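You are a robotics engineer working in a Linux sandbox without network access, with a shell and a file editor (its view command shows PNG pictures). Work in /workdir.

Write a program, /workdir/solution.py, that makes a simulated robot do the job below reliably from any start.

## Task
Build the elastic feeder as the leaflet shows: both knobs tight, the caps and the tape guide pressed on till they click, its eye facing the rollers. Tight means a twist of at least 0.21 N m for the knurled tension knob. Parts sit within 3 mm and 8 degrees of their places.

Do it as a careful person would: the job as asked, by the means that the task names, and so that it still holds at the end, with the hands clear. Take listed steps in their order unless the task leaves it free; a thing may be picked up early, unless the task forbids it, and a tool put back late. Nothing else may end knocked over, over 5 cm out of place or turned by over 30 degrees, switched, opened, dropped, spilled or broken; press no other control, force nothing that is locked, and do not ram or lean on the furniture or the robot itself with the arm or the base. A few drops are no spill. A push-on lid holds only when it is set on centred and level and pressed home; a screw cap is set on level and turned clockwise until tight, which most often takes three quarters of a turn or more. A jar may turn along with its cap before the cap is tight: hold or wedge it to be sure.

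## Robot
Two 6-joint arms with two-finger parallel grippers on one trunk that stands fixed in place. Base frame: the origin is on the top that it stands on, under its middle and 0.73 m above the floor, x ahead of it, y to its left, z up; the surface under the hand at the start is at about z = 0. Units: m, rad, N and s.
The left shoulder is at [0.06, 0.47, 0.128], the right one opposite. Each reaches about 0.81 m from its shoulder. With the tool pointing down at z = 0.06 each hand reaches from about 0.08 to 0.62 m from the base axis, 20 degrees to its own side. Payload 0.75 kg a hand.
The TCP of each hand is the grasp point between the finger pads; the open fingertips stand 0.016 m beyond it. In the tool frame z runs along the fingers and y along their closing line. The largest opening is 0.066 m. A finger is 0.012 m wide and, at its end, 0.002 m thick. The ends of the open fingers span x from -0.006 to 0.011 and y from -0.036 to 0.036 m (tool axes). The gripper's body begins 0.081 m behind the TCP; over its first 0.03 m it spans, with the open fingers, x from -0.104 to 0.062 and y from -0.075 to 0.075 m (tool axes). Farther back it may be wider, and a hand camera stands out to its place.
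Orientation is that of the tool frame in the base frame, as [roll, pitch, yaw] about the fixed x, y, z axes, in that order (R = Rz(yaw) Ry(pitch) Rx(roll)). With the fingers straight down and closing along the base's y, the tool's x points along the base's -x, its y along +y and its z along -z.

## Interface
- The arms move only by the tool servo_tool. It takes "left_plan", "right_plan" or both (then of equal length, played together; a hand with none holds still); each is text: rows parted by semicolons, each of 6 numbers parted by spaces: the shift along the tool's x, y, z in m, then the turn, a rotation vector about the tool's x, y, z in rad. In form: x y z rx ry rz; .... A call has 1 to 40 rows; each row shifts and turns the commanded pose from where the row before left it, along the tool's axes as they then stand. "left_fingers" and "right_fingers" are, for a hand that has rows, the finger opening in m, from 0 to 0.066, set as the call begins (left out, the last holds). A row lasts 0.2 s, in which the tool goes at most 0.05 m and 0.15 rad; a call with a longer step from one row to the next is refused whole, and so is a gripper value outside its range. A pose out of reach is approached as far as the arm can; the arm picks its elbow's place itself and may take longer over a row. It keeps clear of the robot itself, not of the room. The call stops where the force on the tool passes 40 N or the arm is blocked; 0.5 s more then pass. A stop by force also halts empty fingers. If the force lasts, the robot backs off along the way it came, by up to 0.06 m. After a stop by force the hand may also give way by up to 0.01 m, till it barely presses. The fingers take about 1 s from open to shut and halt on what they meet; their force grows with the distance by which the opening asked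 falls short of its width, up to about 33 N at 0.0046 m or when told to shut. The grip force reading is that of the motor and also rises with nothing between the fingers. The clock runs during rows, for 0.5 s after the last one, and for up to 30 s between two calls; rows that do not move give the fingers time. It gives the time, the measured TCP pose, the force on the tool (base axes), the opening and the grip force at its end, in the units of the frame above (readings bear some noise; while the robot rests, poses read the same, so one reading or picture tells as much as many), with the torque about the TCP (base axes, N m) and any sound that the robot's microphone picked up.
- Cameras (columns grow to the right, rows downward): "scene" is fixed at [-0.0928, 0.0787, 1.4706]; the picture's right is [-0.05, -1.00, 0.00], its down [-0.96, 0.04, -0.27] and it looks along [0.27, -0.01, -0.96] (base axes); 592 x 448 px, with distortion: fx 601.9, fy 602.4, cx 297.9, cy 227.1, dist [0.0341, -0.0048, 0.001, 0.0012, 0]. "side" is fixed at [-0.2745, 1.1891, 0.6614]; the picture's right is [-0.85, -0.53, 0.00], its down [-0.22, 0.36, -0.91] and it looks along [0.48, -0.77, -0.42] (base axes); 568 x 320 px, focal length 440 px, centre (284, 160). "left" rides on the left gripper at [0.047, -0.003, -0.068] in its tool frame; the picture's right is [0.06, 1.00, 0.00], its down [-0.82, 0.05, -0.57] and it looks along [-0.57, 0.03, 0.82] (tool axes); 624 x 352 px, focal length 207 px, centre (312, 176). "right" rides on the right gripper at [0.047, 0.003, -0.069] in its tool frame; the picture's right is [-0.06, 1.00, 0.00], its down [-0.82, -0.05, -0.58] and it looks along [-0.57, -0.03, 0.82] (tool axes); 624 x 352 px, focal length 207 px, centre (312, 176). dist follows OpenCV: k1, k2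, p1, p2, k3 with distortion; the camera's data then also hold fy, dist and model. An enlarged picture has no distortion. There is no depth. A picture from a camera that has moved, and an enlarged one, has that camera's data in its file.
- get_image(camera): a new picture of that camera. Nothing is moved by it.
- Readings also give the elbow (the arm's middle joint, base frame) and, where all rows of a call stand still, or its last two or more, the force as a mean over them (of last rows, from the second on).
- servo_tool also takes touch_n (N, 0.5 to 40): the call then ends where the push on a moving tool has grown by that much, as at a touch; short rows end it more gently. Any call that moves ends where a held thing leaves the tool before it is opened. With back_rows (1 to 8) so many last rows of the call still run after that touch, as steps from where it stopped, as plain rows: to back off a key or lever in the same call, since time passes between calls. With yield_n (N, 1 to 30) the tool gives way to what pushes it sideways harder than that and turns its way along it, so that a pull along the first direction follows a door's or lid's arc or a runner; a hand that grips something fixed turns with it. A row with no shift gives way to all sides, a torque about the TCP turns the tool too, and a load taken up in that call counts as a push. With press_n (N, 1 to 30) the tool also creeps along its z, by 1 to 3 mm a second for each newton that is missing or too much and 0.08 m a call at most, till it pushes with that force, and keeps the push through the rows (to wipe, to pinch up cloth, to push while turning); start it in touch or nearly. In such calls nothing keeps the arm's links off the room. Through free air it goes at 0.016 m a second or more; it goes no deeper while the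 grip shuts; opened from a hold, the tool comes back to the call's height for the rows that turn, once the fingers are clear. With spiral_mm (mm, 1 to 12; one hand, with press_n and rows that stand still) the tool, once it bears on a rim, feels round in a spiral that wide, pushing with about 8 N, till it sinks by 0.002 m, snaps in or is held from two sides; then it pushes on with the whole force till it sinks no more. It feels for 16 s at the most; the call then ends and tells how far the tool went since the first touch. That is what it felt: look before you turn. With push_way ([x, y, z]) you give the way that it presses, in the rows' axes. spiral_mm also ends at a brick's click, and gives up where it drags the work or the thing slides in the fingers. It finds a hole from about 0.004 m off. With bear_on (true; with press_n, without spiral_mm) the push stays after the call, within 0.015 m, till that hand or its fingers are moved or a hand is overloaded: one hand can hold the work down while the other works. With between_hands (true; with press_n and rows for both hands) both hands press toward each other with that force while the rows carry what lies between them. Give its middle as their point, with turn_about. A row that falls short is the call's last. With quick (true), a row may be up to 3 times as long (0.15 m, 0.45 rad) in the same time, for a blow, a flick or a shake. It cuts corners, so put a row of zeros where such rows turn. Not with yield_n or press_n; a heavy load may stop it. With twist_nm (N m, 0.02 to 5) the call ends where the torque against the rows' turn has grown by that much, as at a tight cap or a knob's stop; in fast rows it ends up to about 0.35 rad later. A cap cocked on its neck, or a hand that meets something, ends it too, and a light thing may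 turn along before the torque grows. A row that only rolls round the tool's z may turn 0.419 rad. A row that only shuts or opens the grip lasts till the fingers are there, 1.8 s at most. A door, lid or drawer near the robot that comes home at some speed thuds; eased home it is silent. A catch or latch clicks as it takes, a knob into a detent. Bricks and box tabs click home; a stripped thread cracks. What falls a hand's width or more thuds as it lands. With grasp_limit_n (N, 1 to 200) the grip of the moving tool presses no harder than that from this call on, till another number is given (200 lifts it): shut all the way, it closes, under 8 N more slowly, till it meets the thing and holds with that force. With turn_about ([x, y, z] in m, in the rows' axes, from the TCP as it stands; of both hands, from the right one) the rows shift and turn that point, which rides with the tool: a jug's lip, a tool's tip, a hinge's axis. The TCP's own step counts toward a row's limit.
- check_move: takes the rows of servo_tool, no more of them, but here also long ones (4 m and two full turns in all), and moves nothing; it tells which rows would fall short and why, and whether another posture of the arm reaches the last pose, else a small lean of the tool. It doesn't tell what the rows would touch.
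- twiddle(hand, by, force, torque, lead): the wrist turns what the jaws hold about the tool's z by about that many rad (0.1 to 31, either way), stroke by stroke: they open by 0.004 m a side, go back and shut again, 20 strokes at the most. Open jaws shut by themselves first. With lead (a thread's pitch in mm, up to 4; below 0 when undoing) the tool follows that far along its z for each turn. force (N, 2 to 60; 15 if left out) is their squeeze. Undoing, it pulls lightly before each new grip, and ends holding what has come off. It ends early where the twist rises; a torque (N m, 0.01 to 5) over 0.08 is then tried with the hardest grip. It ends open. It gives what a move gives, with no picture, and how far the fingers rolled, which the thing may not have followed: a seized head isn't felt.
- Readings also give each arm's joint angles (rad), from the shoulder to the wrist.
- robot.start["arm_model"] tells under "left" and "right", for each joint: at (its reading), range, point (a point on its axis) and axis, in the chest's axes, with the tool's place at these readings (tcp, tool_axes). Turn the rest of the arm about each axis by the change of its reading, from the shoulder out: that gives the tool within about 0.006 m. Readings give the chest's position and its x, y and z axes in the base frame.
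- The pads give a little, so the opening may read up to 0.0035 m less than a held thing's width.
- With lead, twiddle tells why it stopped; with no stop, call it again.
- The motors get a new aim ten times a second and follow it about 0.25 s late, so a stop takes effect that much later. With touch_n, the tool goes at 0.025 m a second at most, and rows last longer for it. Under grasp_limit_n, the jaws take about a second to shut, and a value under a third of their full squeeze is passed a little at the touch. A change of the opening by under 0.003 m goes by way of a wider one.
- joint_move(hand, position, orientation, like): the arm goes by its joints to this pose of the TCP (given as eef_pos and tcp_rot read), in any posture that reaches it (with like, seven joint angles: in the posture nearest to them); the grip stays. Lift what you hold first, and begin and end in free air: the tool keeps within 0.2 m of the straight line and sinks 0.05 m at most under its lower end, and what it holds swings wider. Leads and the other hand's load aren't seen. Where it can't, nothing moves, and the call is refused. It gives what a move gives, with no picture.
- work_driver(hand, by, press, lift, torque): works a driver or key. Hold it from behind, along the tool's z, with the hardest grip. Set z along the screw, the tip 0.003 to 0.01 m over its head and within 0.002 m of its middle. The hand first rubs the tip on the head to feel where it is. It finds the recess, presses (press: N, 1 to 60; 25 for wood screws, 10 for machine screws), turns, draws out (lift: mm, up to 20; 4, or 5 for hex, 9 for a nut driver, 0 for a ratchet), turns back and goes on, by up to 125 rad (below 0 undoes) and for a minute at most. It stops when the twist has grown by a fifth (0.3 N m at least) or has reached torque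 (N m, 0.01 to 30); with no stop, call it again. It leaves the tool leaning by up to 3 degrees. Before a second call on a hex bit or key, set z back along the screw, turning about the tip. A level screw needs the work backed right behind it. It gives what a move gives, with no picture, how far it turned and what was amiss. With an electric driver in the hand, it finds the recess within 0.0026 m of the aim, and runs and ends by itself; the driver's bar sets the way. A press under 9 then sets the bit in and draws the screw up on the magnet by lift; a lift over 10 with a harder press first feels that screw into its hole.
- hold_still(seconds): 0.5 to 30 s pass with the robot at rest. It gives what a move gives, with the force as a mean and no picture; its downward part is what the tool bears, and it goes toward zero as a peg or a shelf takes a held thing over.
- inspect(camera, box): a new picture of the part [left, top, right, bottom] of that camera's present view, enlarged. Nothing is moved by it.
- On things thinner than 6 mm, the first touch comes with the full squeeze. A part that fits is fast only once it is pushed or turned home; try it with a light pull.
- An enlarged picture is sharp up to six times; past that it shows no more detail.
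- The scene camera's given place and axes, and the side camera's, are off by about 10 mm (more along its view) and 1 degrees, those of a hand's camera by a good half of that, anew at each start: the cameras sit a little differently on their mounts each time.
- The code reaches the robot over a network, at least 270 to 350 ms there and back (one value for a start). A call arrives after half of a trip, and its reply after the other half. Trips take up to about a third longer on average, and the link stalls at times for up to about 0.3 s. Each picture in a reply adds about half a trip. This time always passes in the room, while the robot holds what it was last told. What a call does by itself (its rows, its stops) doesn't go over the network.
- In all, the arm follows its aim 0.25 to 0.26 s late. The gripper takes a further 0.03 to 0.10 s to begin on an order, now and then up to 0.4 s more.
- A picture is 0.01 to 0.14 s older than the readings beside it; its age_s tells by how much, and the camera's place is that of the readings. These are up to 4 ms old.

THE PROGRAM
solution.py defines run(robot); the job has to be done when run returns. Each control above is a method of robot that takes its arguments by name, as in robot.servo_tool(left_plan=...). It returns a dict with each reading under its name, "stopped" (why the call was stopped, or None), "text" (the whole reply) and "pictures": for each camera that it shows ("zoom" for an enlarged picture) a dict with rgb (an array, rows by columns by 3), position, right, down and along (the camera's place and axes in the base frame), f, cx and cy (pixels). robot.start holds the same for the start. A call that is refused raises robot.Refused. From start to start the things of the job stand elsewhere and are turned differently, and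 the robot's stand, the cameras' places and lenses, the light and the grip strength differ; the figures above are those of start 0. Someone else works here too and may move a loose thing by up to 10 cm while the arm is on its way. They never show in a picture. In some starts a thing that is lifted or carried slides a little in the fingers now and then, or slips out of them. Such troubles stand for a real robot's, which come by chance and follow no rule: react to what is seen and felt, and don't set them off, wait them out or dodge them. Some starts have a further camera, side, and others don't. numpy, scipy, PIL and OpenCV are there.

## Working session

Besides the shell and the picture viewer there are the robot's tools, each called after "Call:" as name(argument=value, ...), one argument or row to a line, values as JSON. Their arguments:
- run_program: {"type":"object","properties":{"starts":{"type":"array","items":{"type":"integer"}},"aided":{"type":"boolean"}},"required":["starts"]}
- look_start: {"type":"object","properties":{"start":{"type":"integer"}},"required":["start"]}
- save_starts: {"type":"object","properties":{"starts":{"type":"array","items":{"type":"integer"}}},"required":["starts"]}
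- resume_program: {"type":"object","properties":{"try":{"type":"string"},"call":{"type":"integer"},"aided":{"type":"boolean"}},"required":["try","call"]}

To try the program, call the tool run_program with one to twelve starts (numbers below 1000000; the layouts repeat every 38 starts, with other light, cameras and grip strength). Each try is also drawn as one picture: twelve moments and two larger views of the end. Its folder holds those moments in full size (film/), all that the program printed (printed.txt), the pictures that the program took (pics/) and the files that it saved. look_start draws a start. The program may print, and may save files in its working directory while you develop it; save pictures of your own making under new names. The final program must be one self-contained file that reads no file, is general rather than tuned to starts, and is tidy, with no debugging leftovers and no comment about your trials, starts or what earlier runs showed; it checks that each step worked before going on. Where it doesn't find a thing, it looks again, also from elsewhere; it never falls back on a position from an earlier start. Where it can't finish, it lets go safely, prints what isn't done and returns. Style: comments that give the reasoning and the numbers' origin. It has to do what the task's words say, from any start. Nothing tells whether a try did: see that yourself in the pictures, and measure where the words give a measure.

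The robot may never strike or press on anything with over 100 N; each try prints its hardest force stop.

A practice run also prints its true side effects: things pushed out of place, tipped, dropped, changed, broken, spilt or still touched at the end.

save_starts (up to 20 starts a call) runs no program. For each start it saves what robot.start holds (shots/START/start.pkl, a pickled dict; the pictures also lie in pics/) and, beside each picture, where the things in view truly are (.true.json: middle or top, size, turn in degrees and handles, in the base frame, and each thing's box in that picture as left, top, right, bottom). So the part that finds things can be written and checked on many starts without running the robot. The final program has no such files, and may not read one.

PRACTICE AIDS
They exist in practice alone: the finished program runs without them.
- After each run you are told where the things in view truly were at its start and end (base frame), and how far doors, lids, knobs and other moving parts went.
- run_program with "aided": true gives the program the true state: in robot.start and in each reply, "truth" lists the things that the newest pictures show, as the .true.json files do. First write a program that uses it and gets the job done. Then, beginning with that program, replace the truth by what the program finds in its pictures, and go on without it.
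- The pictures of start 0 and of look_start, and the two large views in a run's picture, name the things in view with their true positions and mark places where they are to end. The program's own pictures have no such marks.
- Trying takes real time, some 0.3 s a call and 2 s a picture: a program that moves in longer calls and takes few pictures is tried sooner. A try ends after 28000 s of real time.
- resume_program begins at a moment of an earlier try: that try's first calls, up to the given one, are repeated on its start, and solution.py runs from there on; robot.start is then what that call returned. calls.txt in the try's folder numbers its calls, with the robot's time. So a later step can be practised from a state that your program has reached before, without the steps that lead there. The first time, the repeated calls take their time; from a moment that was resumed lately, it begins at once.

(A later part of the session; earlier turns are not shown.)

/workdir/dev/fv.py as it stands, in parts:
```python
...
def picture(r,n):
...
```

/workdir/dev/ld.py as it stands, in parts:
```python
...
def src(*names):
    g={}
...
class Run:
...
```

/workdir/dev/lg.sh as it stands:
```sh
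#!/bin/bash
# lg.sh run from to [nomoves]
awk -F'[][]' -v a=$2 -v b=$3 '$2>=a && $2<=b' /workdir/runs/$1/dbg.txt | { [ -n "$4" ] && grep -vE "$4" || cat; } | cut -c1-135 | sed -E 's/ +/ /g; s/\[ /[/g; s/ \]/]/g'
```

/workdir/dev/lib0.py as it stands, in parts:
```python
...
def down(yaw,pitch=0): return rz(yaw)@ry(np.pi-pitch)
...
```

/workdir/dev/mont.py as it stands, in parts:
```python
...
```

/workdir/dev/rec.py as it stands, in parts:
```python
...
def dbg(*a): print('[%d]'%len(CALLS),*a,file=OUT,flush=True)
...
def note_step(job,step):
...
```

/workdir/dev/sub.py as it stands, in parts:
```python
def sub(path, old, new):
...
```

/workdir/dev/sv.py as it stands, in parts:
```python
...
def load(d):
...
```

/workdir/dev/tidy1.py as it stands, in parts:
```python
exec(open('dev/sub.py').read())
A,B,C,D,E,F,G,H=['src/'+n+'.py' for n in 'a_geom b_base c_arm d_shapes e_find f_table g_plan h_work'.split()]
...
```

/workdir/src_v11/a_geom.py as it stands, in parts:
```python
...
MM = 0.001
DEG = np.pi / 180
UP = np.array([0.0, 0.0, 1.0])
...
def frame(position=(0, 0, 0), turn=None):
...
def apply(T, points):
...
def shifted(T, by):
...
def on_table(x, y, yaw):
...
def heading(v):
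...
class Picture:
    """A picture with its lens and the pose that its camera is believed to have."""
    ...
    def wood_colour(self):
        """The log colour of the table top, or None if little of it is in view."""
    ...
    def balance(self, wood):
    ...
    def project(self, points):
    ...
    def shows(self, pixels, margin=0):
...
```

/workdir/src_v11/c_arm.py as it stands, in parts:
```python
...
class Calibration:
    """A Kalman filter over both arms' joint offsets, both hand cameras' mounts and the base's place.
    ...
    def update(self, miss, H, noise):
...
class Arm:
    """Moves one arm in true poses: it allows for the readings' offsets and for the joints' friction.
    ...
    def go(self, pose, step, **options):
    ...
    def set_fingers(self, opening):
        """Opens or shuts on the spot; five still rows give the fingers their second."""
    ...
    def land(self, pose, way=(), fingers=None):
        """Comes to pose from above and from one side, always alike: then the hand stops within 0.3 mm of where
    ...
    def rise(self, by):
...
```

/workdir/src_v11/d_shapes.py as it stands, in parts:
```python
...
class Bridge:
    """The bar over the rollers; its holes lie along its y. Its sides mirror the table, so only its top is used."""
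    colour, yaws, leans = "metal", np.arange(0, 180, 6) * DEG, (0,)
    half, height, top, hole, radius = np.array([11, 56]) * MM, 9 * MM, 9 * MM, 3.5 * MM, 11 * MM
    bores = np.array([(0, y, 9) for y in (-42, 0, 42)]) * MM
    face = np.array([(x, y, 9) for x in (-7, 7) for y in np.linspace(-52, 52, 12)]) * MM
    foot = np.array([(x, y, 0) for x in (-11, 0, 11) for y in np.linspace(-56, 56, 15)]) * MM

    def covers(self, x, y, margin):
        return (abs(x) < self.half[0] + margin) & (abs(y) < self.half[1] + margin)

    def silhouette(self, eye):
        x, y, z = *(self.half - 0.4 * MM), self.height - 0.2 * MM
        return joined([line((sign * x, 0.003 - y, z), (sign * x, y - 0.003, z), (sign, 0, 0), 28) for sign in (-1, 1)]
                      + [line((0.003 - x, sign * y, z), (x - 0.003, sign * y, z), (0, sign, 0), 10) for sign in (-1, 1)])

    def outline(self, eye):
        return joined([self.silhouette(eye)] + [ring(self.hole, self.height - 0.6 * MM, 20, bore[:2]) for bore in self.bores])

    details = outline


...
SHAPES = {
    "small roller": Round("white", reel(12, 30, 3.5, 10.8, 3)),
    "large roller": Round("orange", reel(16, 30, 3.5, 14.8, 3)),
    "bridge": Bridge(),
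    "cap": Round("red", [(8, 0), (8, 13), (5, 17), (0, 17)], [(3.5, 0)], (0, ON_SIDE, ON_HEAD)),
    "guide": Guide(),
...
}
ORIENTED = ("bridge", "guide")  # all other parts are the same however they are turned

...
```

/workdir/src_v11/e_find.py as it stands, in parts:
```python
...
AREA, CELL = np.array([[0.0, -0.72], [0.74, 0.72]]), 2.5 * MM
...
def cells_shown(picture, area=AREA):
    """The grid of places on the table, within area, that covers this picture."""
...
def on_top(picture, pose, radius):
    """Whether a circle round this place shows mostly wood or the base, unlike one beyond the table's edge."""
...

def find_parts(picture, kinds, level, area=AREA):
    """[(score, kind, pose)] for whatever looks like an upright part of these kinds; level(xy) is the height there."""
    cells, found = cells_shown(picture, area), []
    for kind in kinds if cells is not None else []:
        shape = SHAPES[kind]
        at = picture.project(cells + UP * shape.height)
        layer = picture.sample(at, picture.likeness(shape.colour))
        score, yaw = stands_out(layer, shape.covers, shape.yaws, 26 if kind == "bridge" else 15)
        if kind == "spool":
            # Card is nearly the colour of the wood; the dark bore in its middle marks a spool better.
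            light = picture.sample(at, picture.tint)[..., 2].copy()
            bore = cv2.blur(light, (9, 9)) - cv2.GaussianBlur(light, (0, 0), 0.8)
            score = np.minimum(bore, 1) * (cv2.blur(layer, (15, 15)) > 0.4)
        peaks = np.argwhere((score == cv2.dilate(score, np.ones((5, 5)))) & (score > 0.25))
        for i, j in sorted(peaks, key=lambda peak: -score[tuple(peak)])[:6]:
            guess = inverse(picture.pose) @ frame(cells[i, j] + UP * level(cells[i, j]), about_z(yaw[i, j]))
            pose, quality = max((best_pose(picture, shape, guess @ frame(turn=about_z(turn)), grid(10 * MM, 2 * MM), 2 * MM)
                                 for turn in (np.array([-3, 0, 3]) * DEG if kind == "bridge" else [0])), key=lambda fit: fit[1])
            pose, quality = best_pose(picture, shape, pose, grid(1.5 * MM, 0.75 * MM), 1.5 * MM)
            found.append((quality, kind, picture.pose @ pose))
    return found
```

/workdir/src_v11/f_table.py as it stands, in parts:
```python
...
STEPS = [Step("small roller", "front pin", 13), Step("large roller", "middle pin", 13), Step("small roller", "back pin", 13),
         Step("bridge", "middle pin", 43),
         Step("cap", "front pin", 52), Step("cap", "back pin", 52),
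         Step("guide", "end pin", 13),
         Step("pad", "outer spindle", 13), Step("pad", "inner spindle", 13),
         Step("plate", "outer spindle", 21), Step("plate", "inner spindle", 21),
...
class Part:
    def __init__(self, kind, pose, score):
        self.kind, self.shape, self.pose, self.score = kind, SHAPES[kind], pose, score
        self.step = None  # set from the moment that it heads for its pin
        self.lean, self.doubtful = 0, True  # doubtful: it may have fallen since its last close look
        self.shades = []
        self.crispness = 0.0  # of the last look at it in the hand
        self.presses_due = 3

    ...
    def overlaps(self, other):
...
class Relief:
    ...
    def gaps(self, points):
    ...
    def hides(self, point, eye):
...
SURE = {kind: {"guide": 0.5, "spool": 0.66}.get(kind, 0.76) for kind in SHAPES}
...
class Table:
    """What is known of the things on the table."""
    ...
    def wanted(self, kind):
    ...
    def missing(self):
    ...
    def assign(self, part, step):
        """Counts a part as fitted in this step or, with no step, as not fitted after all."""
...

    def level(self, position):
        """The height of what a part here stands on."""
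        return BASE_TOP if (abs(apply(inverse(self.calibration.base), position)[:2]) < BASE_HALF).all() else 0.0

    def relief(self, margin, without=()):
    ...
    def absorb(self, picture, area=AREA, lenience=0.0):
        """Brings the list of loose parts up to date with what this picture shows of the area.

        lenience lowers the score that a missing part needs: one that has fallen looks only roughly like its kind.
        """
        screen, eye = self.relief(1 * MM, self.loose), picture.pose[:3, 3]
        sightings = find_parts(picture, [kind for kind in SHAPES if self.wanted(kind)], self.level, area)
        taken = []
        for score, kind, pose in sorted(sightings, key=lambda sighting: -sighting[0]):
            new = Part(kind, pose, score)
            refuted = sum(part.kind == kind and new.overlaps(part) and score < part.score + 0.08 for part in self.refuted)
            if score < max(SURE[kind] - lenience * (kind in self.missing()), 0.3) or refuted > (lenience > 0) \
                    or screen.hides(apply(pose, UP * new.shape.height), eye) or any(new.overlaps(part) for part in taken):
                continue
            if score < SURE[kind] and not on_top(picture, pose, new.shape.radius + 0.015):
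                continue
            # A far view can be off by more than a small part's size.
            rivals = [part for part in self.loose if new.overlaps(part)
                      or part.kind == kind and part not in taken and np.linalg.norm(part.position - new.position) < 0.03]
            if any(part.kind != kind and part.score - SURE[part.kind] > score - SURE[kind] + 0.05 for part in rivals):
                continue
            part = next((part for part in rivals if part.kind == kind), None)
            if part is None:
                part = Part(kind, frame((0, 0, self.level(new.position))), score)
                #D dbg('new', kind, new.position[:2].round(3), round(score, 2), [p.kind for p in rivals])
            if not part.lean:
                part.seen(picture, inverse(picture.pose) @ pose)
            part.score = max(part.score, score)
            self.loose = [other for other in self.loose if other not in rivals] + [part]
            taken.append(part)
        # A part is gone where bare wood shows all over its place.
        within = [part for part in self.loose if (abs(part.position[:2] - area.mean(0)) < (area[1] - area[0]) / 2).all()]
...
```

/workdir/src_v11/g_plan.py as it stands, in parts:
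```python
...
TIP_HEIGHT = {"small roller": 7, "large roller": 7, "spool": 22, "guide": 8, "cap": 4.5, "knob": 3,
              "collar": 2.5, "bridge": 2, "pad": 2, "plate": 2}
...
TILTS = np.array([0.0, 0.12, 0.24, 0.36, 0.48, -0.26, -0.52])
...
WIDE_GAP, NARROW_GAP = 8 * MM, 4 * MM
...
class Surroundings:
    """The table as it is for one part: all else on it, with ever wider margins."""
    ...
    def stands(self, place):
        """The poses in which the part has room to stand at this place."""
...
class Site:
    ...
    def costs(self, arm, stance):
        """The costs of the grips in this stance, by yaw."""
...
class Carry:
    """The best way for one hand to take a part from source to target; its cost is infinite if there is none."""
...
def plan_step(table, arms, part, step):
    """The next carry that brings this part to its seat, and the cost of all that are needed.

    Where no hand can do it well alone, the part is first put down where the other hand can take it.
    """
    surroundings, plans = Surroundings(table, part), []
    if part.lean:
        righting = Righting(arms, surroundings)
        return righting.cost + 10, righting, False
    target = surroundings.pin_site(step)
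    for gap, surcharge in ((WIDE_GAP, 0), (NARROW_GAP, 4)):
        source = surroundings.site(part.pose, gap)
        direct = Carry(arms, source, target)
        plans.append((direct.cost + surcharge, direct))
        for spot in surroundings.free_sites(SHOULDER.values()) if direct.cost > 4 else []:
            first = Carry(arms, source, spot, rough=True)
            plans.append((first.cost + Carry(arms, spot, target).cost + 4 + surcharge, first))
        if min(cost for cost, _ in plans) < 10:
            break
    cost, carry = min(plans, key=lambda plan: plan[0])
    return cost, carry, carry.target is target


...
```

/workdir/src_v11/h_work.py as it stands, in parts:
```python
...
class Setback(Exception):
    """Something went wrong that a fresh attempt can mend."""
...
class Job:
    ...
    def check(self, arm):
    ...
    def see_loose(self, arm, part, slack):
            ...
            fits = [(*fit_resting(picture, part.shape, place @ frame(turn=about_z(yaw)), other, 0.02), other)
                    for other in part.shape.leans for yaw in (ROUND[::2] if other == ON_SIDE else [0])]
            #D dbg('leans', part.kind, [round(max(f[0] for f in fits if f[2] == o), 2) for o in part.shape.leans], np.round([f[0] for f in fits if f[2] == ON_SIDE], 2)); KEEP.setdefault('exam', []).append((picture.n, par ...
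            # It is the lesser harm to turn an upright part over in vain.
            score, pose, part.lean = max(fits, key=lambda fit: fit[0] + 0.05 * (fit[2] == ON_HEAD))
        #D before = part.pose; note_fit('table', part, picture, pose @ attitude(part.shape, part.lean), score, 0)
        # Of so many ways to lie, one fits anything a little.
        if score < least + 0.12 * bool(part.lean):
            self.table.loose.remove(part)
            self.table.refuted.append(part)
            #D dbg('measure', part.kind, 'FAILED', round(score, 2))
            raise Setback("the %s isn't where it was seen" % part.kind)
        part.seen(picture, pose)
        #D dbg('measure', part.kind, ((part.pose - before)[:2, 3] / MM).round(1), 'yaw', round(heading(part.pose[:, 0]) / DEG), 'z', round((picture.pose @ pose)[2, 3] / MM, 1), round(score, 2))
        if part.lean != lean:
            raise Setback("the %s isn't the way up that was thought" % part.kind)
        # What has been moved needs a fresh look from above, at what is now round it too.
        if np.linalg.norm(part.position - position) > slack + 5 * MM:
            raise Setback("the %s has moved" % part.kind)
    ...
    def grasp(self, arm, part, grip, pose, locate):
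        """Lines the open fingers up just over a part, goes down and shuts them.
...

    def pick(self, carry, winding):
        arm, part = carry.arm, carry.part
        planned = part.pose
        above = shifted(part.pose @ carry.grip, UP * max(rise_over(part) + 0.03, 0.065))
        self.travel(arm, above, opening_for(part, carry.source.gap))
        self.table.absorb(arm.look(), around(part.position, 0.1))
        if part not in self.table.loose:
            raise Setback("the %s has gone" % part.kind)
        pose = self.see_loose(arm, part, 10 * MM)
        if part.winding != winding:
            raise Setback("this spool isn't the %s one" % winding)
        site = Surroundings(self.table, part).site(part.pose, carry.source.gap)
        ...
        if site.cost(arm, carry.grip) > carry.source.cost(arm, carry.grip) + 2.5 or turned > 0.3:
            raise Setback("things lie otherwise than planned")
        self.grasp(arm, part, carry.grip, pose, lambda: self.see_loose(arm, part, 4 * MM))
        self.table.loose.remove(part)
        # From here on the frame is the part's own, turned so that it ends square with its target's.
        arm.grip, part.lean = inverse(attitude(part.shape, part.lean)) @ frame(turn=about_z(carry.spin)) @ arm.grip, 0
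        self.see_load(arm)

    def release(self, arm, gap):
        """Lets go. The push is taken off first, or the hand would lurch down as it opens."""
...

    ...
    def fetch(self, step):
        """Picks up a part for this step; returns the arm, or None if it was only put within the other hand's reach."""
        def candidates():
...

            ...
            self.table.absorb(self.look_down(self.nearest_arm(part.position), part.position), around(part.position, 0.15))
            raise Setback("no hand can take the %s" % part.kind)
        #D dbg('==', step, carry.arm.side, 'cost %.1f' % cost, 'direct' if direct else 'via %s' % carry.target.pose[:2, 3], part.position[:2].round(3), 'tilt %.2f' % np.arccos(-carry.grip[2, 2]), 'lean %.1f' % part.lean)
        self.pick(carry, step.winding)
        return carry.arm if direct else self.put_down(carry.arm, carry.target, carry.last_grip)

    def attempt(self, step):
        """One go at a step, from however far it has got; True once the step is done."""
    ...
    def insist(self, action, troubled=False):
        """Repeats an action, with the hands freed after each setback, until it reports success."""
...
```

View /tmp/a.png

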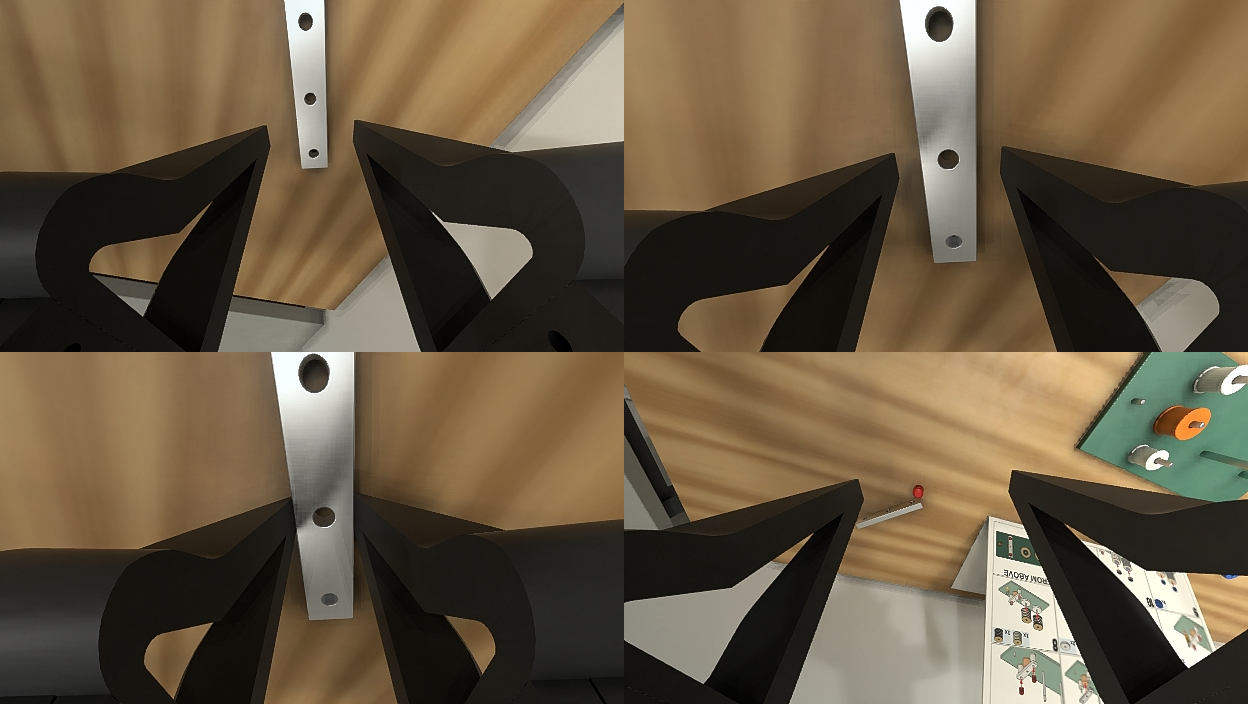

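```bash
cd /workdir; cat dev/build.py; cat dev/g2.py | head -40; cat dev/fv.py; cat runs/034_start37/pics/204_right.json
```

```text
import glob,re,sys
s=''.join(open(f).read() for f in sorted(glob.glob('/workdir/src/*.py')))
if sys.argv[1:]==['final']: s=re.sub(r'(?m)^ *#D .*\n','',s)
else: s=re.sub(r'(?m)^( *)#D ',r'\1',s)+''.join(open(f).read() for f in sys.argv[1:])+open('/workdir/dev/rec.py').read()
compile(s,'solution.py','exec'); open('/workdir/solution.py','w').write(s); print(s.count('\n'),'lines')
from ld import *
import sys,time
g=src(); globals().update(g)
def load(d,k=0):
    r=Run(d); n,name,x,cov,gm,loose,leaf,corr,arms=r.keep['steps'][k]
    cal=Calibration(); cal.x=x.copy(); cal.given_mount=gm
    t=Table(cal); t.leaflet=leaf
    for kind,pose,score,shades in loose:
        p=Part(kind,pose.copy(),score); p.shades=list(shades); t.loose.append(p)
    for s in STEPS[:k%len(r.keep['steps'])+1]: t.assign(Part(s.kind,np.eye(4),1),s)
    A=[]
    for side in SHOULDER:
        a=Arm.__new__(Arm); a.side=side; a.calibration=cal; A.append(a)
    return t,A
RUNS=sorted(d for p in('024','027','028') for d in glob.glob('/workdir/runs/%s_start*'%p))
if __name__=='__main__':
    for d in RUNS:
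        t,A=load(d); L=t.leaflet
        def ld(p):
            pts=apply(p.pose,p.shape.foot); q=apply(inverse(L),pts)
            return np.hypot(np.maximum(-q[:,0],0),np.maximum(abs(q[:,1])-LEAFLET[1],0)).min()
        near=sorted((ld(p),p.kind) for p in t.loose)[:2]
        gaps=sorted((np.linalg.norm(apply(a.pose,a.shape.foot)[:,None,:2]-apply(b.pose,b.shape.foot)[None,:,:2],axis=-1).min(),a.kind,b.kind) for i,a in enumerate(t.loose) for b in t.loose[:i])[:1]
        print(os.path.basename(d),L[:2,3].round(2),round(heading(L[:,0])/DEG),[(k,round(v*1e3)) for v,k in near],[(round(v*1e3),a,b) for v,a,b in gaps], 'reach %.2f'%max(min(np.linalg.norm((p.position-s)[:2]) for s in SHOULDER.values()) for p in t.loose))
    t,A=load('028_start22',-1); p=[p for p in t.loose if p.kind=='bridge'][0]; p.pose=on_table(.523,-.256,61*DEG)
    S=Surroundings(t,p); site=S.site(p.pose,NARROW_GAP)
    for along in (-.03,-.02,-.01,0,.01,.02,.03):
        print(along,np.array([[site.cost(A[1],frame((0,along,0))@grip_on(p,y,tl)) for tl in TILTS] for y in turns_allowed(p)]).round(1).tolist())
# view fits: python fv.py run:call ...
from ld import *
G=src('a','b','c','d'); globals().update(G)
RC={}
def getrun(d):
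    if d not in RC: RC[d]=Run(d)
    return RC[d]
def picture(r,n):
    p=Picture(r.data(n)); k=r.keep['pics'][n]; p.pose=k[0]; p.tool=k[3]; p.side=k[1]
    if k[4] is not None: p.balance(k[4])
    return p
def overlay(p,shape,pose,col=(0,255,255),im=None):
    im=p.rgb.astype(np.uint8).copy() if im is None else im
    for u in p.pixels(apply(pose,shape.details(inverse(pose)[:3,3])[0])): cv2.circle(im,tuple(np.round(u*8).astype(int).tolist()),8,col,-1,cv2.LINE_AA,3)
    return im
if __name__=='__main__':
    ims=[];labs=[]
    for a in sys.argv[1:]:
        d,ns=a.split(':'); r=getrun(d)
        for n in map(int,ns.split(',')):
            p=picture(r,n); f=[f for f in r.keep['fits'] if f[2]==n]
            ims.append(overlay(p,SHAPES[f[0][1]],f[0][3]) if f else p.rgb.astype(np.uint8)); labs.append('%s:%d '%(d,n)+('%s %.2f %.2f'%(f[0][0],f[0][4],f[0][5]) if f else ''))
    mont(ims,cols=3 if len(ims)>4 else 2,labels=labs)
{"position": [0.3729, -0.3568, 0.2931], "right": [-0.2719, 0.9623, -0.0038], "down": [0.8061, 0.2299, 0.5454], "along": [0.5257, 0.1452, -0.8382], "f": 206.7, "cx": 312.0, "cy": 176.0, "age_s": 0.028}
```

```bash
cd /workdir; python - <<'E'
exec(open('dev/sub.py').read())
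sub('src/d_shapes.py','''    """The bar over the rollers; its holes lie along its y. Its sides mirror the table, so only its top is used."""
    colour, yaws, leans = "metal", np.arange(0, 180, 6) * DEG, (0,)
    half, height, top, hole, radius = np.array([11, 56]) * MM, 9 * MM, 9 * MM, 3.5 * MM, 11 * MM
    bores = np.array([(0, y, 9) for y in (-42, 0, 42)]) * MM
    face = np.array([(x, y, 9) for x in (-7, 7) for y in np.linspace(-52, 52, 12)]) * MM
    foot = np.array([(x, y, 0) for x in (-11, 0, 11) for y in np.linspace(-56, 56, 15)]) * MM
''','''    """The bar over the rollers, 112 mm long; it lies along its y. Its sides mirror the table, so only its top is used.

    Its width and height, and the places of the holes in its top, are in mm.
    """
    colour, yaws, leans = "metal", np.arange(0, 180, 6) * DEG, (0,)

    def __init__(self, width, height, holes=()):
        self.half, self.radius, self.height, self.top = np.array([width / 2, 56]) * MM, width / 2 * MM, height * MM, height * MM
        self.hole, self.bores = 3.5 * MM * bool(holes), np.array([(0, y, height) for y in holes]) * MM
        self.face = np.array([(x * width, y, height) for x in (-0.32, 0.32) for y in np.linspace(-52, 52, 12)]) * MM
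        self.foot = np.array([(x * width, y, 0) for x in (-0.5, 0, 0.5) for y in np.linspace(-56, 56, 15)]) * MM
''')
sub('src/d_shapes.py','''    "bridge": Bridge(),
''','''    "bridge": Bridge(22, 9, (-42, 0, 42)),
''')
sub('src/d_shapes.py','''ORIENTED = ("bridge", "guide")''','''BRIDGE_ON_EDGE = Bridge(9, 22)  # as it may land when it is dropped
ORIENTED = ("bridge", "guide")''')
sub('src/e_find.py','''def find_parts(picture, kinds, level, area=AREA):
    """[(score, kind, pose)] for whatever looks like an upright part of these kinds; level(xy) is the height there."""
    cells, found = cells_shown(picture, area), []
    for kind in kinds if cells is not None else []:
        shape = SHAPES[kind]
''','''def find_parts(picture, sought, level, area=AREA):
    """[(score, kind, shape, pose)] for whatever looks like one of the (kind, shape) sought; level(xy) is the height there."""
    cells, found = cells_shown(picture, area), []
    for kind, shape in sought if cells is not None else []:
''')
sub('src/e_find.py','found.append((quality, kind, picture.pose @ pose))','found.append((quality, kind, shape, picture.pose @ pose))')
sub('src/f_table.py','''    def __init__(self, kind, pose, score):
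        self.kind, self.shape, self.pose, self.score = kind, SHAPES[kind], pose, score''','''    def __init__(self, kind, shape, pose, score):
        self.kind, self.shape, self.pose, self.score = kind, shape, pose, score''')
sub('src/f_table.py','''        sightings = find_parts(picture, [kind for kind in SHAPES if self.wanted(kind)], self.level, area)
        taken = []
        for score, kind, pose in sorted(sightings, key=lambda sighting: -sighting[0]):
            new = Part(kind, pose, score)
            refuted = sum(part.kind == kind and new''','''        sought, taken = [(kind, shape) for kind, shape in SHAPES.items() if self.wanted(kind)], []
        if lenience and "bridge" in self.missing() or any(part.shape is BRIDGE_ON_EDGE for part in self.loose):
            sought.append(("bridge", BRIDGE_ON_EDGE))
        for score, kind, shape, pose in sorted(find_parts(picture, sought, self.level, area), key=lambda found: -found[0]):
            new = Part(kind, shape, pose, score)
            refuted = sum(part.shape is shape and new''')
sub('src/f_table.py','''            if any(part.kind != kind and part.score''','''            if any(part.shape is not shape and part.score''')
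sub('src/f_table.py','''            part = next((part for part in rivals if part.kind == kind), None)
            if part is None:
                part = Part(kind, frame(''','''            part = next((part for part in rivals if part.shape is shape), None)
            if part is None:
                part = Part(kind, shape, frame(''')
sub('src/g_plan.py','''        return righting.cost + 10, righting, False
''','''        return righting.cost + 10, righting, False
    if part.shape is BRIDGE_ON_EDGE:
        # It is tipped over where it stands. The shut fingers then sweep the room that open ones would need.
        site = surroundings.site(part.pose, 2 * WIDE_GAP)
        tipping = Carry(arms, site, site, rough=True)
        return tipping.cost + 10, tipping, False
''')
sub('src/h_work.py','''    def pick(self, carry, winding):
        arm, part = carry.arm, carry.part
        planned = part.pose
''','''    def approach(self, carry, winding):
        """Brings the open hand over a loose part and sees that the plan still holds; returns the part's pose."""
        arm, part = carry.arm, carry.part
        planned = part.pose
''')
sub('src/h_work.py','''            raise Setback("things lie otherwise than planned")
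        self.grasp(''','''            raise Setback("things lie otherwise than planned")
        return pose

    def pick(self, carry, pose):
        arm, part = carry.arm, carry.part
        self.grasp(''')
sub('src/h_work.py','''    def release(self, arm, gap):''','''    def lay_flat(self, carry, pose):
        """Tips a bridge that stands on its edge over with the shut fingers, toward the side that has more room."""
        arm, part, shape = carry.arm, carry.part, SHAPES["bridge"]
        reliefs = Surroundings(self.table, part).reliefs
        # It rolls over one of its lower edges, so its middle moves by both half widths.
        flat = max((part.pose @ frame((sign * (part.shape.radius + shape.radius), 0, 0)) for sign in (-1, 1)),
                   key=lambda place: sum((relief.gaps(apply(place, shape.foot)) >= 0).sum() for relief in reliefs))
        # At 15 mm the fingertips push well above its middle, and pass over it once it is down.
        tool, way = shifted(pose @ carry.grip, UP * (15 - TIP_HEIGHT[part.kind]) * MM), (flat - part.pose)[:3, 3]
        arm.set_fingers(0)
        arm.land(shifted(tool, -way))
        self.check(arm)
        arm.go(shifted(tool, way / 2), step=3 * MM, rest=2)
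        # The next approach sees whether it has fallen.
        part.shape, part.pose, part.doubtful = shape, flat, True
        self.check(arm)
        arm.rise(0.04)

    def release(self, arm, gap):''')
sub('src/h_work.py','''        self.pick(carry, step.winding)
''','''        pose = self.approach(carry, step.winding)
        if part.shape is BRIDGE_ON_EDGE:
            return self.lay_flat(carry, pose)
        self.pick(carry, pose)
''')
sub('src/h_work.py','''returns the arm, or None if it was only put within the other hand's reach."""''','''returns the arm, or None if the part was only moved or righted for the next attempt."""''')
E
grep -n "Part(" src/*.py
sed -i 's/Part(kind,pose.copy(),score)/Part(kind,SHAPES[kind],pose.copy(),score)/; s/Part(s.kind,np.eye(4),1)/Part(s.kind,SHAPES[s.kind],np.eye(4),1)/' dev/g2.py
cat > dev/x1.py <<'E'


# DEV: rollers are on already; do the bridge only
def _build(self):
    for s in STEPS[:3]:
        self.table.assign(Part(s.kind, SHAPES[s.kind], np.eye(4), 1), s); self.done.append(s)
    self.insist(self.prepare)
    first=[True]
    def act():
        if first: first.pop(); self.hint=np.array([.44,-.2,0])
        return self.attempt(STEPS[3])
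    self.insist(act); note_step(self, STEPS[3])
Job.build=_build
_fp=find_parts
def find_parts(picture,sought,level,area=AREA):
    r=_fp(picture,sought,level,area)
    b=[(round(s,2),'EDGE' if sh is BRIDGE_ON_EDGE else 'flat',p[:2,3].round(3).tolist(),round(heading(p[:,0])/DEG)) for s,k,sh,p in r if k=='bridge' and s>.3]
    if b: dbg('sight',b)
    return r
E
python dev/build.py dev/x1.py; awk 'length>130 && !/#D/{print FILENAME": "FNR": "length}' src/*.py
```

```text
src/f_table.py:231:            new = Part(kind, shape, pose, score)
src/f_table.py:245:                part = Part(kind, shape, frame((0, 0, self.level(new.position))), score)
2396 lines
```

Call:
resume_program(
  try="034_start37",
  call=172,
)

```text
start 37: the program ran to its end; ended at 605 s after 168 calls; force stops 0; side effects: none; picture: runs/035_start37/film.png
truly, at the start (base frame, m): feeder base middle [0.34, -0.007, 0.052], turned -94.0 degrees; brake pad middle [0.467, 0.079, 0.004], turned -122.0 degrees; spool plate middle [0.439, 0.266, 0.005], turned -110.0 degrees; black elastic spool middle [0.216, 0.346, 0.026], turned -104.0 degrees; spool collar middle [0.291, 0.18, 0.006], turned -146.0 degrees; brake pad middle [0.506, 0.42, 0.004], turned 5.0 degrees; spool plate middle [0.155, 0.117, 0.005], turned -121.0 degrees; white elastic spool middle [0.342, 0.312, 0.026], turned 134.0 degrees; spool collar middle [0.515, 0.305, 0.006], turned 13.0 degrees; small roller middle [0.34, -0.287, 0.015], turned -26.0 degrees; large roller middle [0.393, -0.349, 0.015], turned -88.0 degrees; small roller middle [0.466, -0.038, 0.015], turned -107.0 degrees; roller bridge middle [0.586, -0.39, 0.005], turned 23.0 degrees; knurled tension knob middle [0.278, -0.433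, 0.008], turned -40.0 degrees; knurled tension knob middle [0.216, -0.327, 0.008], turned 28.0 degrees; pin cap middle [0.513, -0.341, 0.009], turned 10.0 degrees
truly, at the end (base frame, m): feeder base middle [0.34, -0.007, 0.052], turned -94.0 degrees; brake pad middle [0.467, 0.079, 0.004], turned -122.0 degrees; spool plate middle [0.439, 0.266, 0.005], turned -110.0 degrees; black elastic spool middle [0.216, 0.346, 0.026], turned -104.0 degrees; spool collar middle [0.291, 0.18, 0.006], turned -146.0 degrees; brake pad middle [0.506, 0.42, 0.004], turned 5.0 degrees; spool plate middle [0.155, 0.117, 0.005], turned -121.0 degrees; white elastic spool middle [0.342, 0.312, 0.026], turned 134.0 degrees; spool collar middle [0.515, 0.305, 0.006], turned 13.0 degrees; small roller middle [0.293, -0.067, 0.028], turned -10.0 degrees; large roller middle [0.335, -0.071, 0.028], turned -72.0 degrees; small roller middle [0.377, -0.074, 0.028], turned -151.0 degrees; roller bridge middle [0.559, -0.377, 0.011], turned -148.0 degrees; knurled tension knob middle [0.278, -0.433, 0.008], turned -40.0 degrees; knurled tension knob middle [0.216, -0.327, 0.008], turned 28.0 degrees; pin cap middle [0.513, -0.341, 0.009], turned 10.0 degrees
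Stopped because no hand can take the bridge. Not done: the bridge on the middle pin.
```

```bash
cd /workdir/dev; ./lg.sh 035_start37 0 110 ' \. [lr] ' | head -40; cat ld.py
```

```text
[9] base_in [0.3475 -0.0225 1.4661] -0.24573325
[13] base left surprise 1.1 [344.1 -19. -94.2] [-14.5 19.6 -9.6 2.3 2.1 0.6]
[16] base left surprise 3.1 [336.3 -11.7 -94.] [-4.8 6.9 0.6 0.1 -0.3 -0.3]
[19] base left surprise 1.1 [335.7 -13.5 -94.1] [-0.5 1.1 -0.1 0.1 0.1 0.1]
[22] base left surprise 5.0 [332.6 -15.3 -95.1] [1.6 0.9 0.5 -0. -0.1 0.9]
[25] base left surprise 4.9 [331.9 -18. -95.5] [-2.3 1.7 -0.9 -0.1 -0.1 0.5]
[31] base right surprise 1.7 [339.8 -13.5 -94.5] [14.7 -1.1 -4.7 -1.1 -2. -0.1]
[34] base right surprise 1.6 [343.4 -11.3 -94.1] [1.8 5.2 0.2 0.3 0.2 -0.4]
[37] base right surprise 2.8 [347.2 -9. -93.7] [1.2 -3.7 -0.3 0.2 -0.6 -0.4]
[40] base right surprise 3.3 [345.3 -9.3 -93.9] [-2.3 4.3 0.5 0.4 -0.1 0.2]
[43] base right surprise 11.9 [346.4 -6.8 -93.9] [1.7 -0.9 -2.5 -0. -0.1 -0.1]
[50] base_in [0.3475 -0.0225 1.4661] -0.2465606
[50] leaflet [0.53 -0.01]
[51] new knob [0.287 -0.436] 0.88 []
[51] new knob [0.224 -0.328] 0.87 []
[52] sight [(0.3, 'flat', [0.431, -0.721], 117), (0.49, 'flat', [0.573, -0.376], 36)]
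[52] new cap [0.522 -0.34] 0.87 []
[54] sight [(0.3, 'flat', [0.019, 0.026], 69)]
[54] new cap [0.175 -0.06] 0.89 []
[55] sight [(0.36, 'flat', [0.544, -0.135], 0), (0.39, 'flat', [0.544, -0.168], -3), (0.34, 'flat', [0.294, 0.085], -3), (0.33, 'flat',
[55] new plate [0.162 0.116] 0.76 []
[55] new guide [0.47 -0.181] 0.71 []
[56] sight [(0.47, 'flat', [0.574, -0.187], 0), (0.43, 'flat', [0.574, -0.148], 0), (0.41, 'flat', [0.574, -0.13], 0), (0.35, 'flat', [
[56] new pad [0.472 0.08] 0.84 []
[57] sight [(0.3, 'flat', [0.017, 0.026], 69)]
[58] new collar [0.295 0.179] 0.87 []
[58] new spool [0.221 0.344] 0.8 []
[58] new spool [0.345 0.313] 0.76 []
[59] sight [(0.35, 'flat', [0.582, 0.207], 105), (0.33, 'flat', [0.628, 0.223], 108), (0.32, 'flat', [0.637, 0.224], 105), (0.37, 'flat
[59] new plate [0.443 0.268] 0.9 []
[59] new collar [0.518 0.307] 0.87 []
[59] new pad [0.508 0.42] 0.85 []
[59] sight [(0.36, 'flat', [0.527, 0.082], 0), (0.43, 'flat', [0.557, -0.256], 51)]
[59] sight [(0.36, 'flat', [0.545, -0.221], 21), (0.39, 'flat', [0.526, 0.045], -3), (0.39, 'flat', [0.572, -0.0], 81)]
[59] sight [(0.42, 'flat', [0.365, -0.075], 15), (0.36, 'flat', [0.371, -0.095], 21)]
[59] sight [(0.36, 'flat', [0.546, -0.249], 45), (0.34, 'flat', [0.524, 0.077], 0)]
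[59] sight [(0.34, 'flat', [0.295, -0.113], 18), (0.43, 'flat', [0.529, 0.133], -3), (0.38, 'flat', [0.38, -0.108], 30), (0.32, 'flat',
[59] sight [(0.42, 'flat', [0.584, -0.215], 81), (0.34, 'flat', [0.537, -0.171], 0), (0.41, 'flat', [0.541, -0.166], 0), (0.41, 'flat',
[59] sight [(0.41, 'flat', [0.538, 0.077], 0), (0.42, 'flat', [0.542, 0.121], 0), (0.39, 'flat', [0.543, 0.103], 0), (0.37, 'flat', [0.
[59] sight [(0.41, 'flat', [0.584, 0.122], 135), (0.53, 'flat', [0.568, 0.107], 129), (0.43, 'flat', [0.581, -0.22], 72), (0.38, 'flat'
import sys,pickle,glob,os; sys.path.insert(0,'/workdir/dev'); sys.path.insert(0,'/workdir')
os.environ.setdefault("OPENBLAS_NUM_THREADS","1")
import numpy as np, cv2
cv2.setNumThreads(1)
import ctypes; _l=ctypes.CDLL("libc.so.6"); _l.mallopt(-3,1<<25); _l.mallopt(-1,1<<30)
from PIL import Image
from mont import mont
np.set_printoptions(precision=4,suppress=True,linewidth=200)
def src(*names):
    g={}
    exec(''.join(open(f).read() for f in sorted(glob.glob('/workdir/src/*.py')) if not names or os.path.basename(f)[0] in names),g); return g
class Run:
    def __init__(s,d):
        s.d=d if os.path.isdir(d) else glob.glob('/workdir/runs/'+d)[0]; L=pickle.load(open(s.d+'/log.pkl','rb')); s.start,s.calls,s.keep=L['start'],L['calls'],L['keep']
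        s.files={}
        fs=[f for f in sorted(glob.glob(s.d+'/pics/*.png'),key=lambda f:int(os.path.basename(f).split('_')[0])) if int(os.path.basename(f).split('_')[0])>0]
        idx=[i+1 for i,c in enumerate(s.calls) if isinstance(c[2],dict) and c[2].get('pictures')]
        fs=fs[len(fs)-len(idx):]
        s.files=dict(zip(idx,fs))
    def data(s,n):
        d=dict(list(s.calls[n-1][2]['pictures'].values())[0]); d['rgb']=np.array(Image.open(s.files[n]).convert('RGB')); return d
```

```bash
cd /workdir/dev; grep -v ' \. [lr] ' ../runs/035_start37/dbg.txt | grep -E "EDGE|new bridge|SETBACK" | head -8 | cut -c1-420; python - <<'E'
from g2 import *
r=Run('035_start37'); x,cov,gm=r.keep['cal']
cal=Calibration(); cal.x=x.copy(); cal.given_mount=gm
t=Table(cal); t.leaflet=on_table(.53,-.01,0)
t.loose=[Part('cap',SHAPES['cap'],on_table(.522,-.34,0),1),Part('bridge',BRIDGE_ON_EDGE,on_table(.568,-.376,32*DEG),1)]
a=Arm.__new__(Arm); a.side='right'; a.calibration=cal
p=t.loose[1]; S=Surroundings(t,p)
for gap in (.016,.008,.004):
    site=S.site(p.pose,gap); c=Carry([a],site,site,rough=True); print(gap,c.cost)
    print(np.array([site.costs(a,(tl,0,0)) for tl in TILTS]).round(1).tolist())
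E
```

```text
[100] sight [(0.3, 'flat', [0.582, -0.207], 90), (0.54, 'EDGE', [0.525, -0.163], 0), (0.43, 'EDGE', [0.525, -0.097], 0), (0.39, 'EDGE', [0.554, -0.217], 90), (0.44, 'EDGE', [0.568, -0.173], 108), (0.45, 'EDGE', [0.557, -0.176], 108), (0.47, 'EDGE', [0.575, -0.171], 105)]
[100] new bridge [ 0.525 -0.163] 0.54 []
[103] sight [(0.48, 'flat', [0.541, -0.161], 0), (0.38, 'flat', [0.541, -0.142], 0), (0.36, 'flat', [0.542, -0.116], 0), (0.44, 'flat', [0.587, -0.209], 90), (0.33, 'flat', [0.542, -0.033], 0), (0.5, 'EDGE', [0.58, -0.215], 90), (0.32, 'EDGE', [0.582, 0.01], 93), (0.55, 'EDGE', [0.53, -0.02], 0), (0.53, 'EDGE', [0.529, -0.163], 0), (0.32, 'EDGE', [0.718, -0.042], -3), (0.55, 'EDGE', [0.648, -0.215], 90)]
[103] SETBACK no hand can take the bridge
[106] sight [(0.48, 'flat', [0.541, -0.161], 0), (0.38, 'flat', [0.541, -0.142], 0), (0.37, 'flat', [0.542, -0.116], 0), (0.44, 'flat', [0.587, -0.208], 90), (0.35, 'flat', [0.541, -0.031], -3), (0.32, 'EDGE', [0.579, 0.01], 93), (0.47, 'EDGE', [0.58, -0.214], 87), (0.55, 'EDGE', [0.53, -0.022], 0), (0.54, 'EDGE', [0.529, -0.162], 0), (0.32, 'EDGE', [0.719, -0.041], -3), (0.54, 'EDGE', [0.649, -0.215], 90)]
[106] SETBACK no hand can take the bridge
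[109] sight [(0.48, 'flat', [0.541, -0.161], 0), (0.38, 'flat', [0.541, -0.145], 0), (0.37, 'flat', [0.542, -0.1], 0), (0.43, 'flat', [0.587, -0.209], 90), (0.33, 'flat', [0.542, -0.032], 0), (0.47, 'EDGE', [0.578, -0.214], 87), (0.55, 'EDGE', [0.529, -0.024], 0), (0.32, 'EDGE', [0.58, 0.011], 93), (0.53, 'EDGE', [0.529, -0.164], 0), (0.32, 'EDGE', [0.719, -0.047], 3), (0.55, 'EDGE', [0.647, -0.215], 90)]
[109] SETBACK no hand can take the bridge
0.016 0.2394715825084478
[[0.1, 0.2], [0.1, 0.2], [0.1, 0.2], [0.2, 0.2], [0.2, 0.2], [0.1, 0.2], [0.2, 0.1]]
0.008 0.2394715825084478
[[0.1, 0.2], [0.1, 0.2], [0.1, 0.2], [0.2, 0.2], [0.2, 0.2], [0.1, 0.2], [0.2, 0.1]]
0.004 0.2394715825084478
[[0.1, 0.2], [0.1, 0.2], [0.1, 0.2], [0.2, 0.2], [0.2, 0.2], [0.1, 0.2], [0.2, 0.1]]
```

```bash
cd /workdir/dev; cat > x2.py <<'E'
from ld import *
import json
g=src(); globals().update(g)
d='/workdir/runs/034_start37/pics/'
fs=sorted(glob.glob(d+'*.png'),key=lambda f:int(os.path.basename(f).split('_')[0]))
woods={}
for f in fs:
    n=int(os.path.basename(f).split('_')[0])
    if not 200<=n<=330: continue
    j=json.load(open(f[:-4]+'.json')); j['rgb']=np.array(Image.open(f).convert('RGB')); p=Picture(j)
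    cam='scene' if j['position'][2]>1 else 'l' if j['position'][1]>0 else 'r'
    if 'zoom' not in f:
        w=p.wood_colour()
        if w is not None: woods[cam]=w
    if cam not in woods: continue
    p.balance(woods[cam])
    r=find_parts(p,[('bridge',BRIDGE_ON_EDGE)],lambda xy:0.)
    good=[round(s,2) for s,k,sh,T in r if np.linalg.norm(T[:2,3]-[.559,-.377])<.05]
    bad=[round(s,2) for s,k,sh,T in r if np.linalg.norm(T[:2,3]-[.559,-.377])>=.05]
    print(os.path.basename(f),cam,bool(p.shows(p.project(np.array([.559,-.377,.02])))),max(good,default=0),max(bad,default=0))
E
python x2.py | awk '$3=="True" || $5>0.5'
```

```text
204_right.png r True 0.86 0.61
207_scene.png scene True 0.92 0.72
208_zoom.png scene True 0.92 0.71
210_zoom.png scene True 0.92 0.41
211_zoom.png scene True 0.92 0.49
213_zoom.png scene False 0 0.7
214_zoom.png scene False 0 0.71
217_zoom.png scene False 0 0.57
221_right.png r True 0.9 0.64
224_right.png r True 0 0.76
227_right.png r True 0.85 0.57
231_right.png r True 0.87 0.52
234_right.png r True 0 0.46
237_right.png r False 0 0.51
244_left.png l True 0 0.67
247_left.png l True 0.59 0.7
251_left.png l False 0 0.63
254_left.png l True 0 0.41
266_scene.png scene True 0.92 0.73
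267_zoom.png scene True 0.92 0.71
269_zoom.png scene True 0.92 0.41
270_zoom.png scene True 0.92 0.49
272_zoom.png scene False 0 0.7
273_zoom.png scene False 0 0.71
276_zoom.png scene False 0 0.57
279_right.png r True 0.9 0.64
283_right.png r True 0.51 0.74
286_right.png r True 0.85 0.57
289_right.png r True 0.87 0.53
292_right.png r True 0 0.46
302_left.png l True 0 0.66
306_left.png l True 0.56 0.69
309_left.png l False 0 0.63
312_left.png l True 0 0.42
324_scene.png scene True 0.92 0.73
325_zoom.png scene True 0.92 0.71
327_zoom.png scene True 0.92 0.41
330_right.png r True 0.8 0.56
```

```bash
cd /workdir; python - <<'E'
exec(open('dev/sub.py').read())
sub('src/f_table.py','''        if lenience and "bridge" in self.missing() or any(''','''        if self.fitted and "bridge" in self.missing() or any(''')
sub('src/f_table.py','''            if score < max(SURE[kind] - lenience * (kind in self.missing()), 0.3) or refuted > (lenience > 0) \\
                    or screen.hides(apply(pose, UP * new.shape.height), eye) or any(new.overlaps(part) for part in taken):''',
'''            # Any pale rim looks a little like the bridge's narrow edge, so that has to show clearly.
            needed = 0.79 if shape is BRIDGE_ON_EDGE else max(SURE[kind] - lenience * (kind in self.missing()), 0.3)
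            if score < needed or refuted > (lenience > 0) or screen.hides(apply(pose, UP * shape.height), eye) \\
                    or any(new.overlaps(part) for part in taken):''')
sub('src/f_table.py','''on_top(picture, pose, new.shape.radius + 0.015)''','''on_top(picture, pose, shape.radius + 0.015)''')
sub('src/f_table.py','''    def level(self, position):''','''    def refute(self, part):
        self.loose.remove(part)
        self.refuted.append(part)

    def level(self, position):''')
sub('src/h_work.py','''            self.table.loose.remove(part)
            self.table.refuted.append(part)
''','''            self.table.refute(part)
''')
sub('src/h_work.py','''            raise Setback("no hand can take the %s" % part.kind)''','''            # A faint sighting where no hand can get is most likely none.
            if part in self.table.loose and part.score < SURE[part.kind]:
                self.table.refute(part)
            raise Setback("no hand can take the %s" % part.kind)''')
E
python - <<'E'
s=open('/workdir/dev/x1.py').read()
s=s.replace('''    for s in STEPS[:3]:
        self.table.assign(Part(s.kind, SHAPES[s.kind], np.eye(4), 1), s); self.done.append(s)
    self.insist(self.prepare)
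''','''    for s in STEPS[:4]:
        p=Part(s.kind, SHAPES[s.kind], np.eye(4), 1); self.table.assign(p, s)
    self.done+=STEPS[:3]
    self.insist(self.prepare); self.table.assign(p,None)
''')
open('/workdir/dev/x1.py','w').write(s)
E
python dev/build.py dev/x1.py
```

```text
2405 lines
```

Call:
resume_program(
  try="034_start37",
  call=172,
)

```text
start 37: the program ran to its end; ended at 529 s after 125 calls; force stops 0; side effects: none; picture: runs/036_start37/film.png
truly, at the start (base frame, m): feeder base middle [0.34, -0.007, 0.052], turned -94.0 degrees; brake pad middle [0.467, 0.079, 0.004], turned -122.0 degrees; spool plate middle [0.439, 0.266, 0.005], turned -110.0 degrees; black elastic spool middle [0.216, 0.346, 0.026], turned -104.0 degrees; spool collar middle [0.291, 0.18, 0.006], turned -146.0 degrees; brake pad middle [0.506, 0.42, 0.004], turned 5.0 degrees; spool plate middle [0.155, 0.117, 0.005], turned -121.0 degrees; white elastic spool middle [0.342, 0.312, 0.026], turned 134.0 degrees; spool collar middle [0.515, 0.305, 0.006], turned 13.0 degrees; small roller middle [0.34, -0.287, 0.015], turned -26.0 degrees; large roller middle [0.393, -0.349, 0.015], turned -88.0 degrees; small roller middle [0.466, -0.038, 0.015], turned -107.0 degrees; roller bridge middle [0.586, -0.39, 0.005], turned 23.0 degrees; knurled tension knob middle [0.278, -0.433, 0.008], turned -40.0 degrees; knurled tension knob middle [0.216, -0.327, 0.008], turned 28.0 degrees; pin cap middle [0.513, -0.341, 0.009], turned 10.0 degrees
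truly, at the end (base frame, m): feeder base middle [0.34, -0.007, 0.052], turned -94.0 degrees; brake pad middle [0.467, 0.079, 0.004], turned -122.0 degrees; spool plate middle [0.439, 0.266, 0.005], turned -110.0 degrees; black elastic spool middle [0.216, 0.346, 0.026], turned -104.0 degrees; spool collar middle [0.291, 0.18, 0.006], turned -146.0 degrees; brake pad middle [0.506, 0.42, 0.004], turned 5.0 degrees; spool plate middle [0.155, 0.117, 0.005], turned -121.0 degrees; white elastic spool middle [0.342, 0.312, 0.026], turned 134.0 degrees; spool collar middle [0.515, 0.305, 0.006], turned 13.0 degrees; small roller middle [0.293, -0.067, 0.028], turned -10.0 degrees; large roller middle [0.335, -0.071, 0.028], turned -72.0 degrees; small roller middle [0.377, -0.074, 0.028], turned -151.0 degrees; roller bridge middle [0.335, -0.071, 0.048], turned -94.0 degrees; knurled tension knob middle [0.278, -0.433, 0.008], turned -40.0 degrees; knurled tension knob middle [0.216, -0.327, 0.008], turned 28.0 degrees; pin cap middle [0.513, -0.341, 0.009], turned 10.0 degrees
The feeder is built.
```

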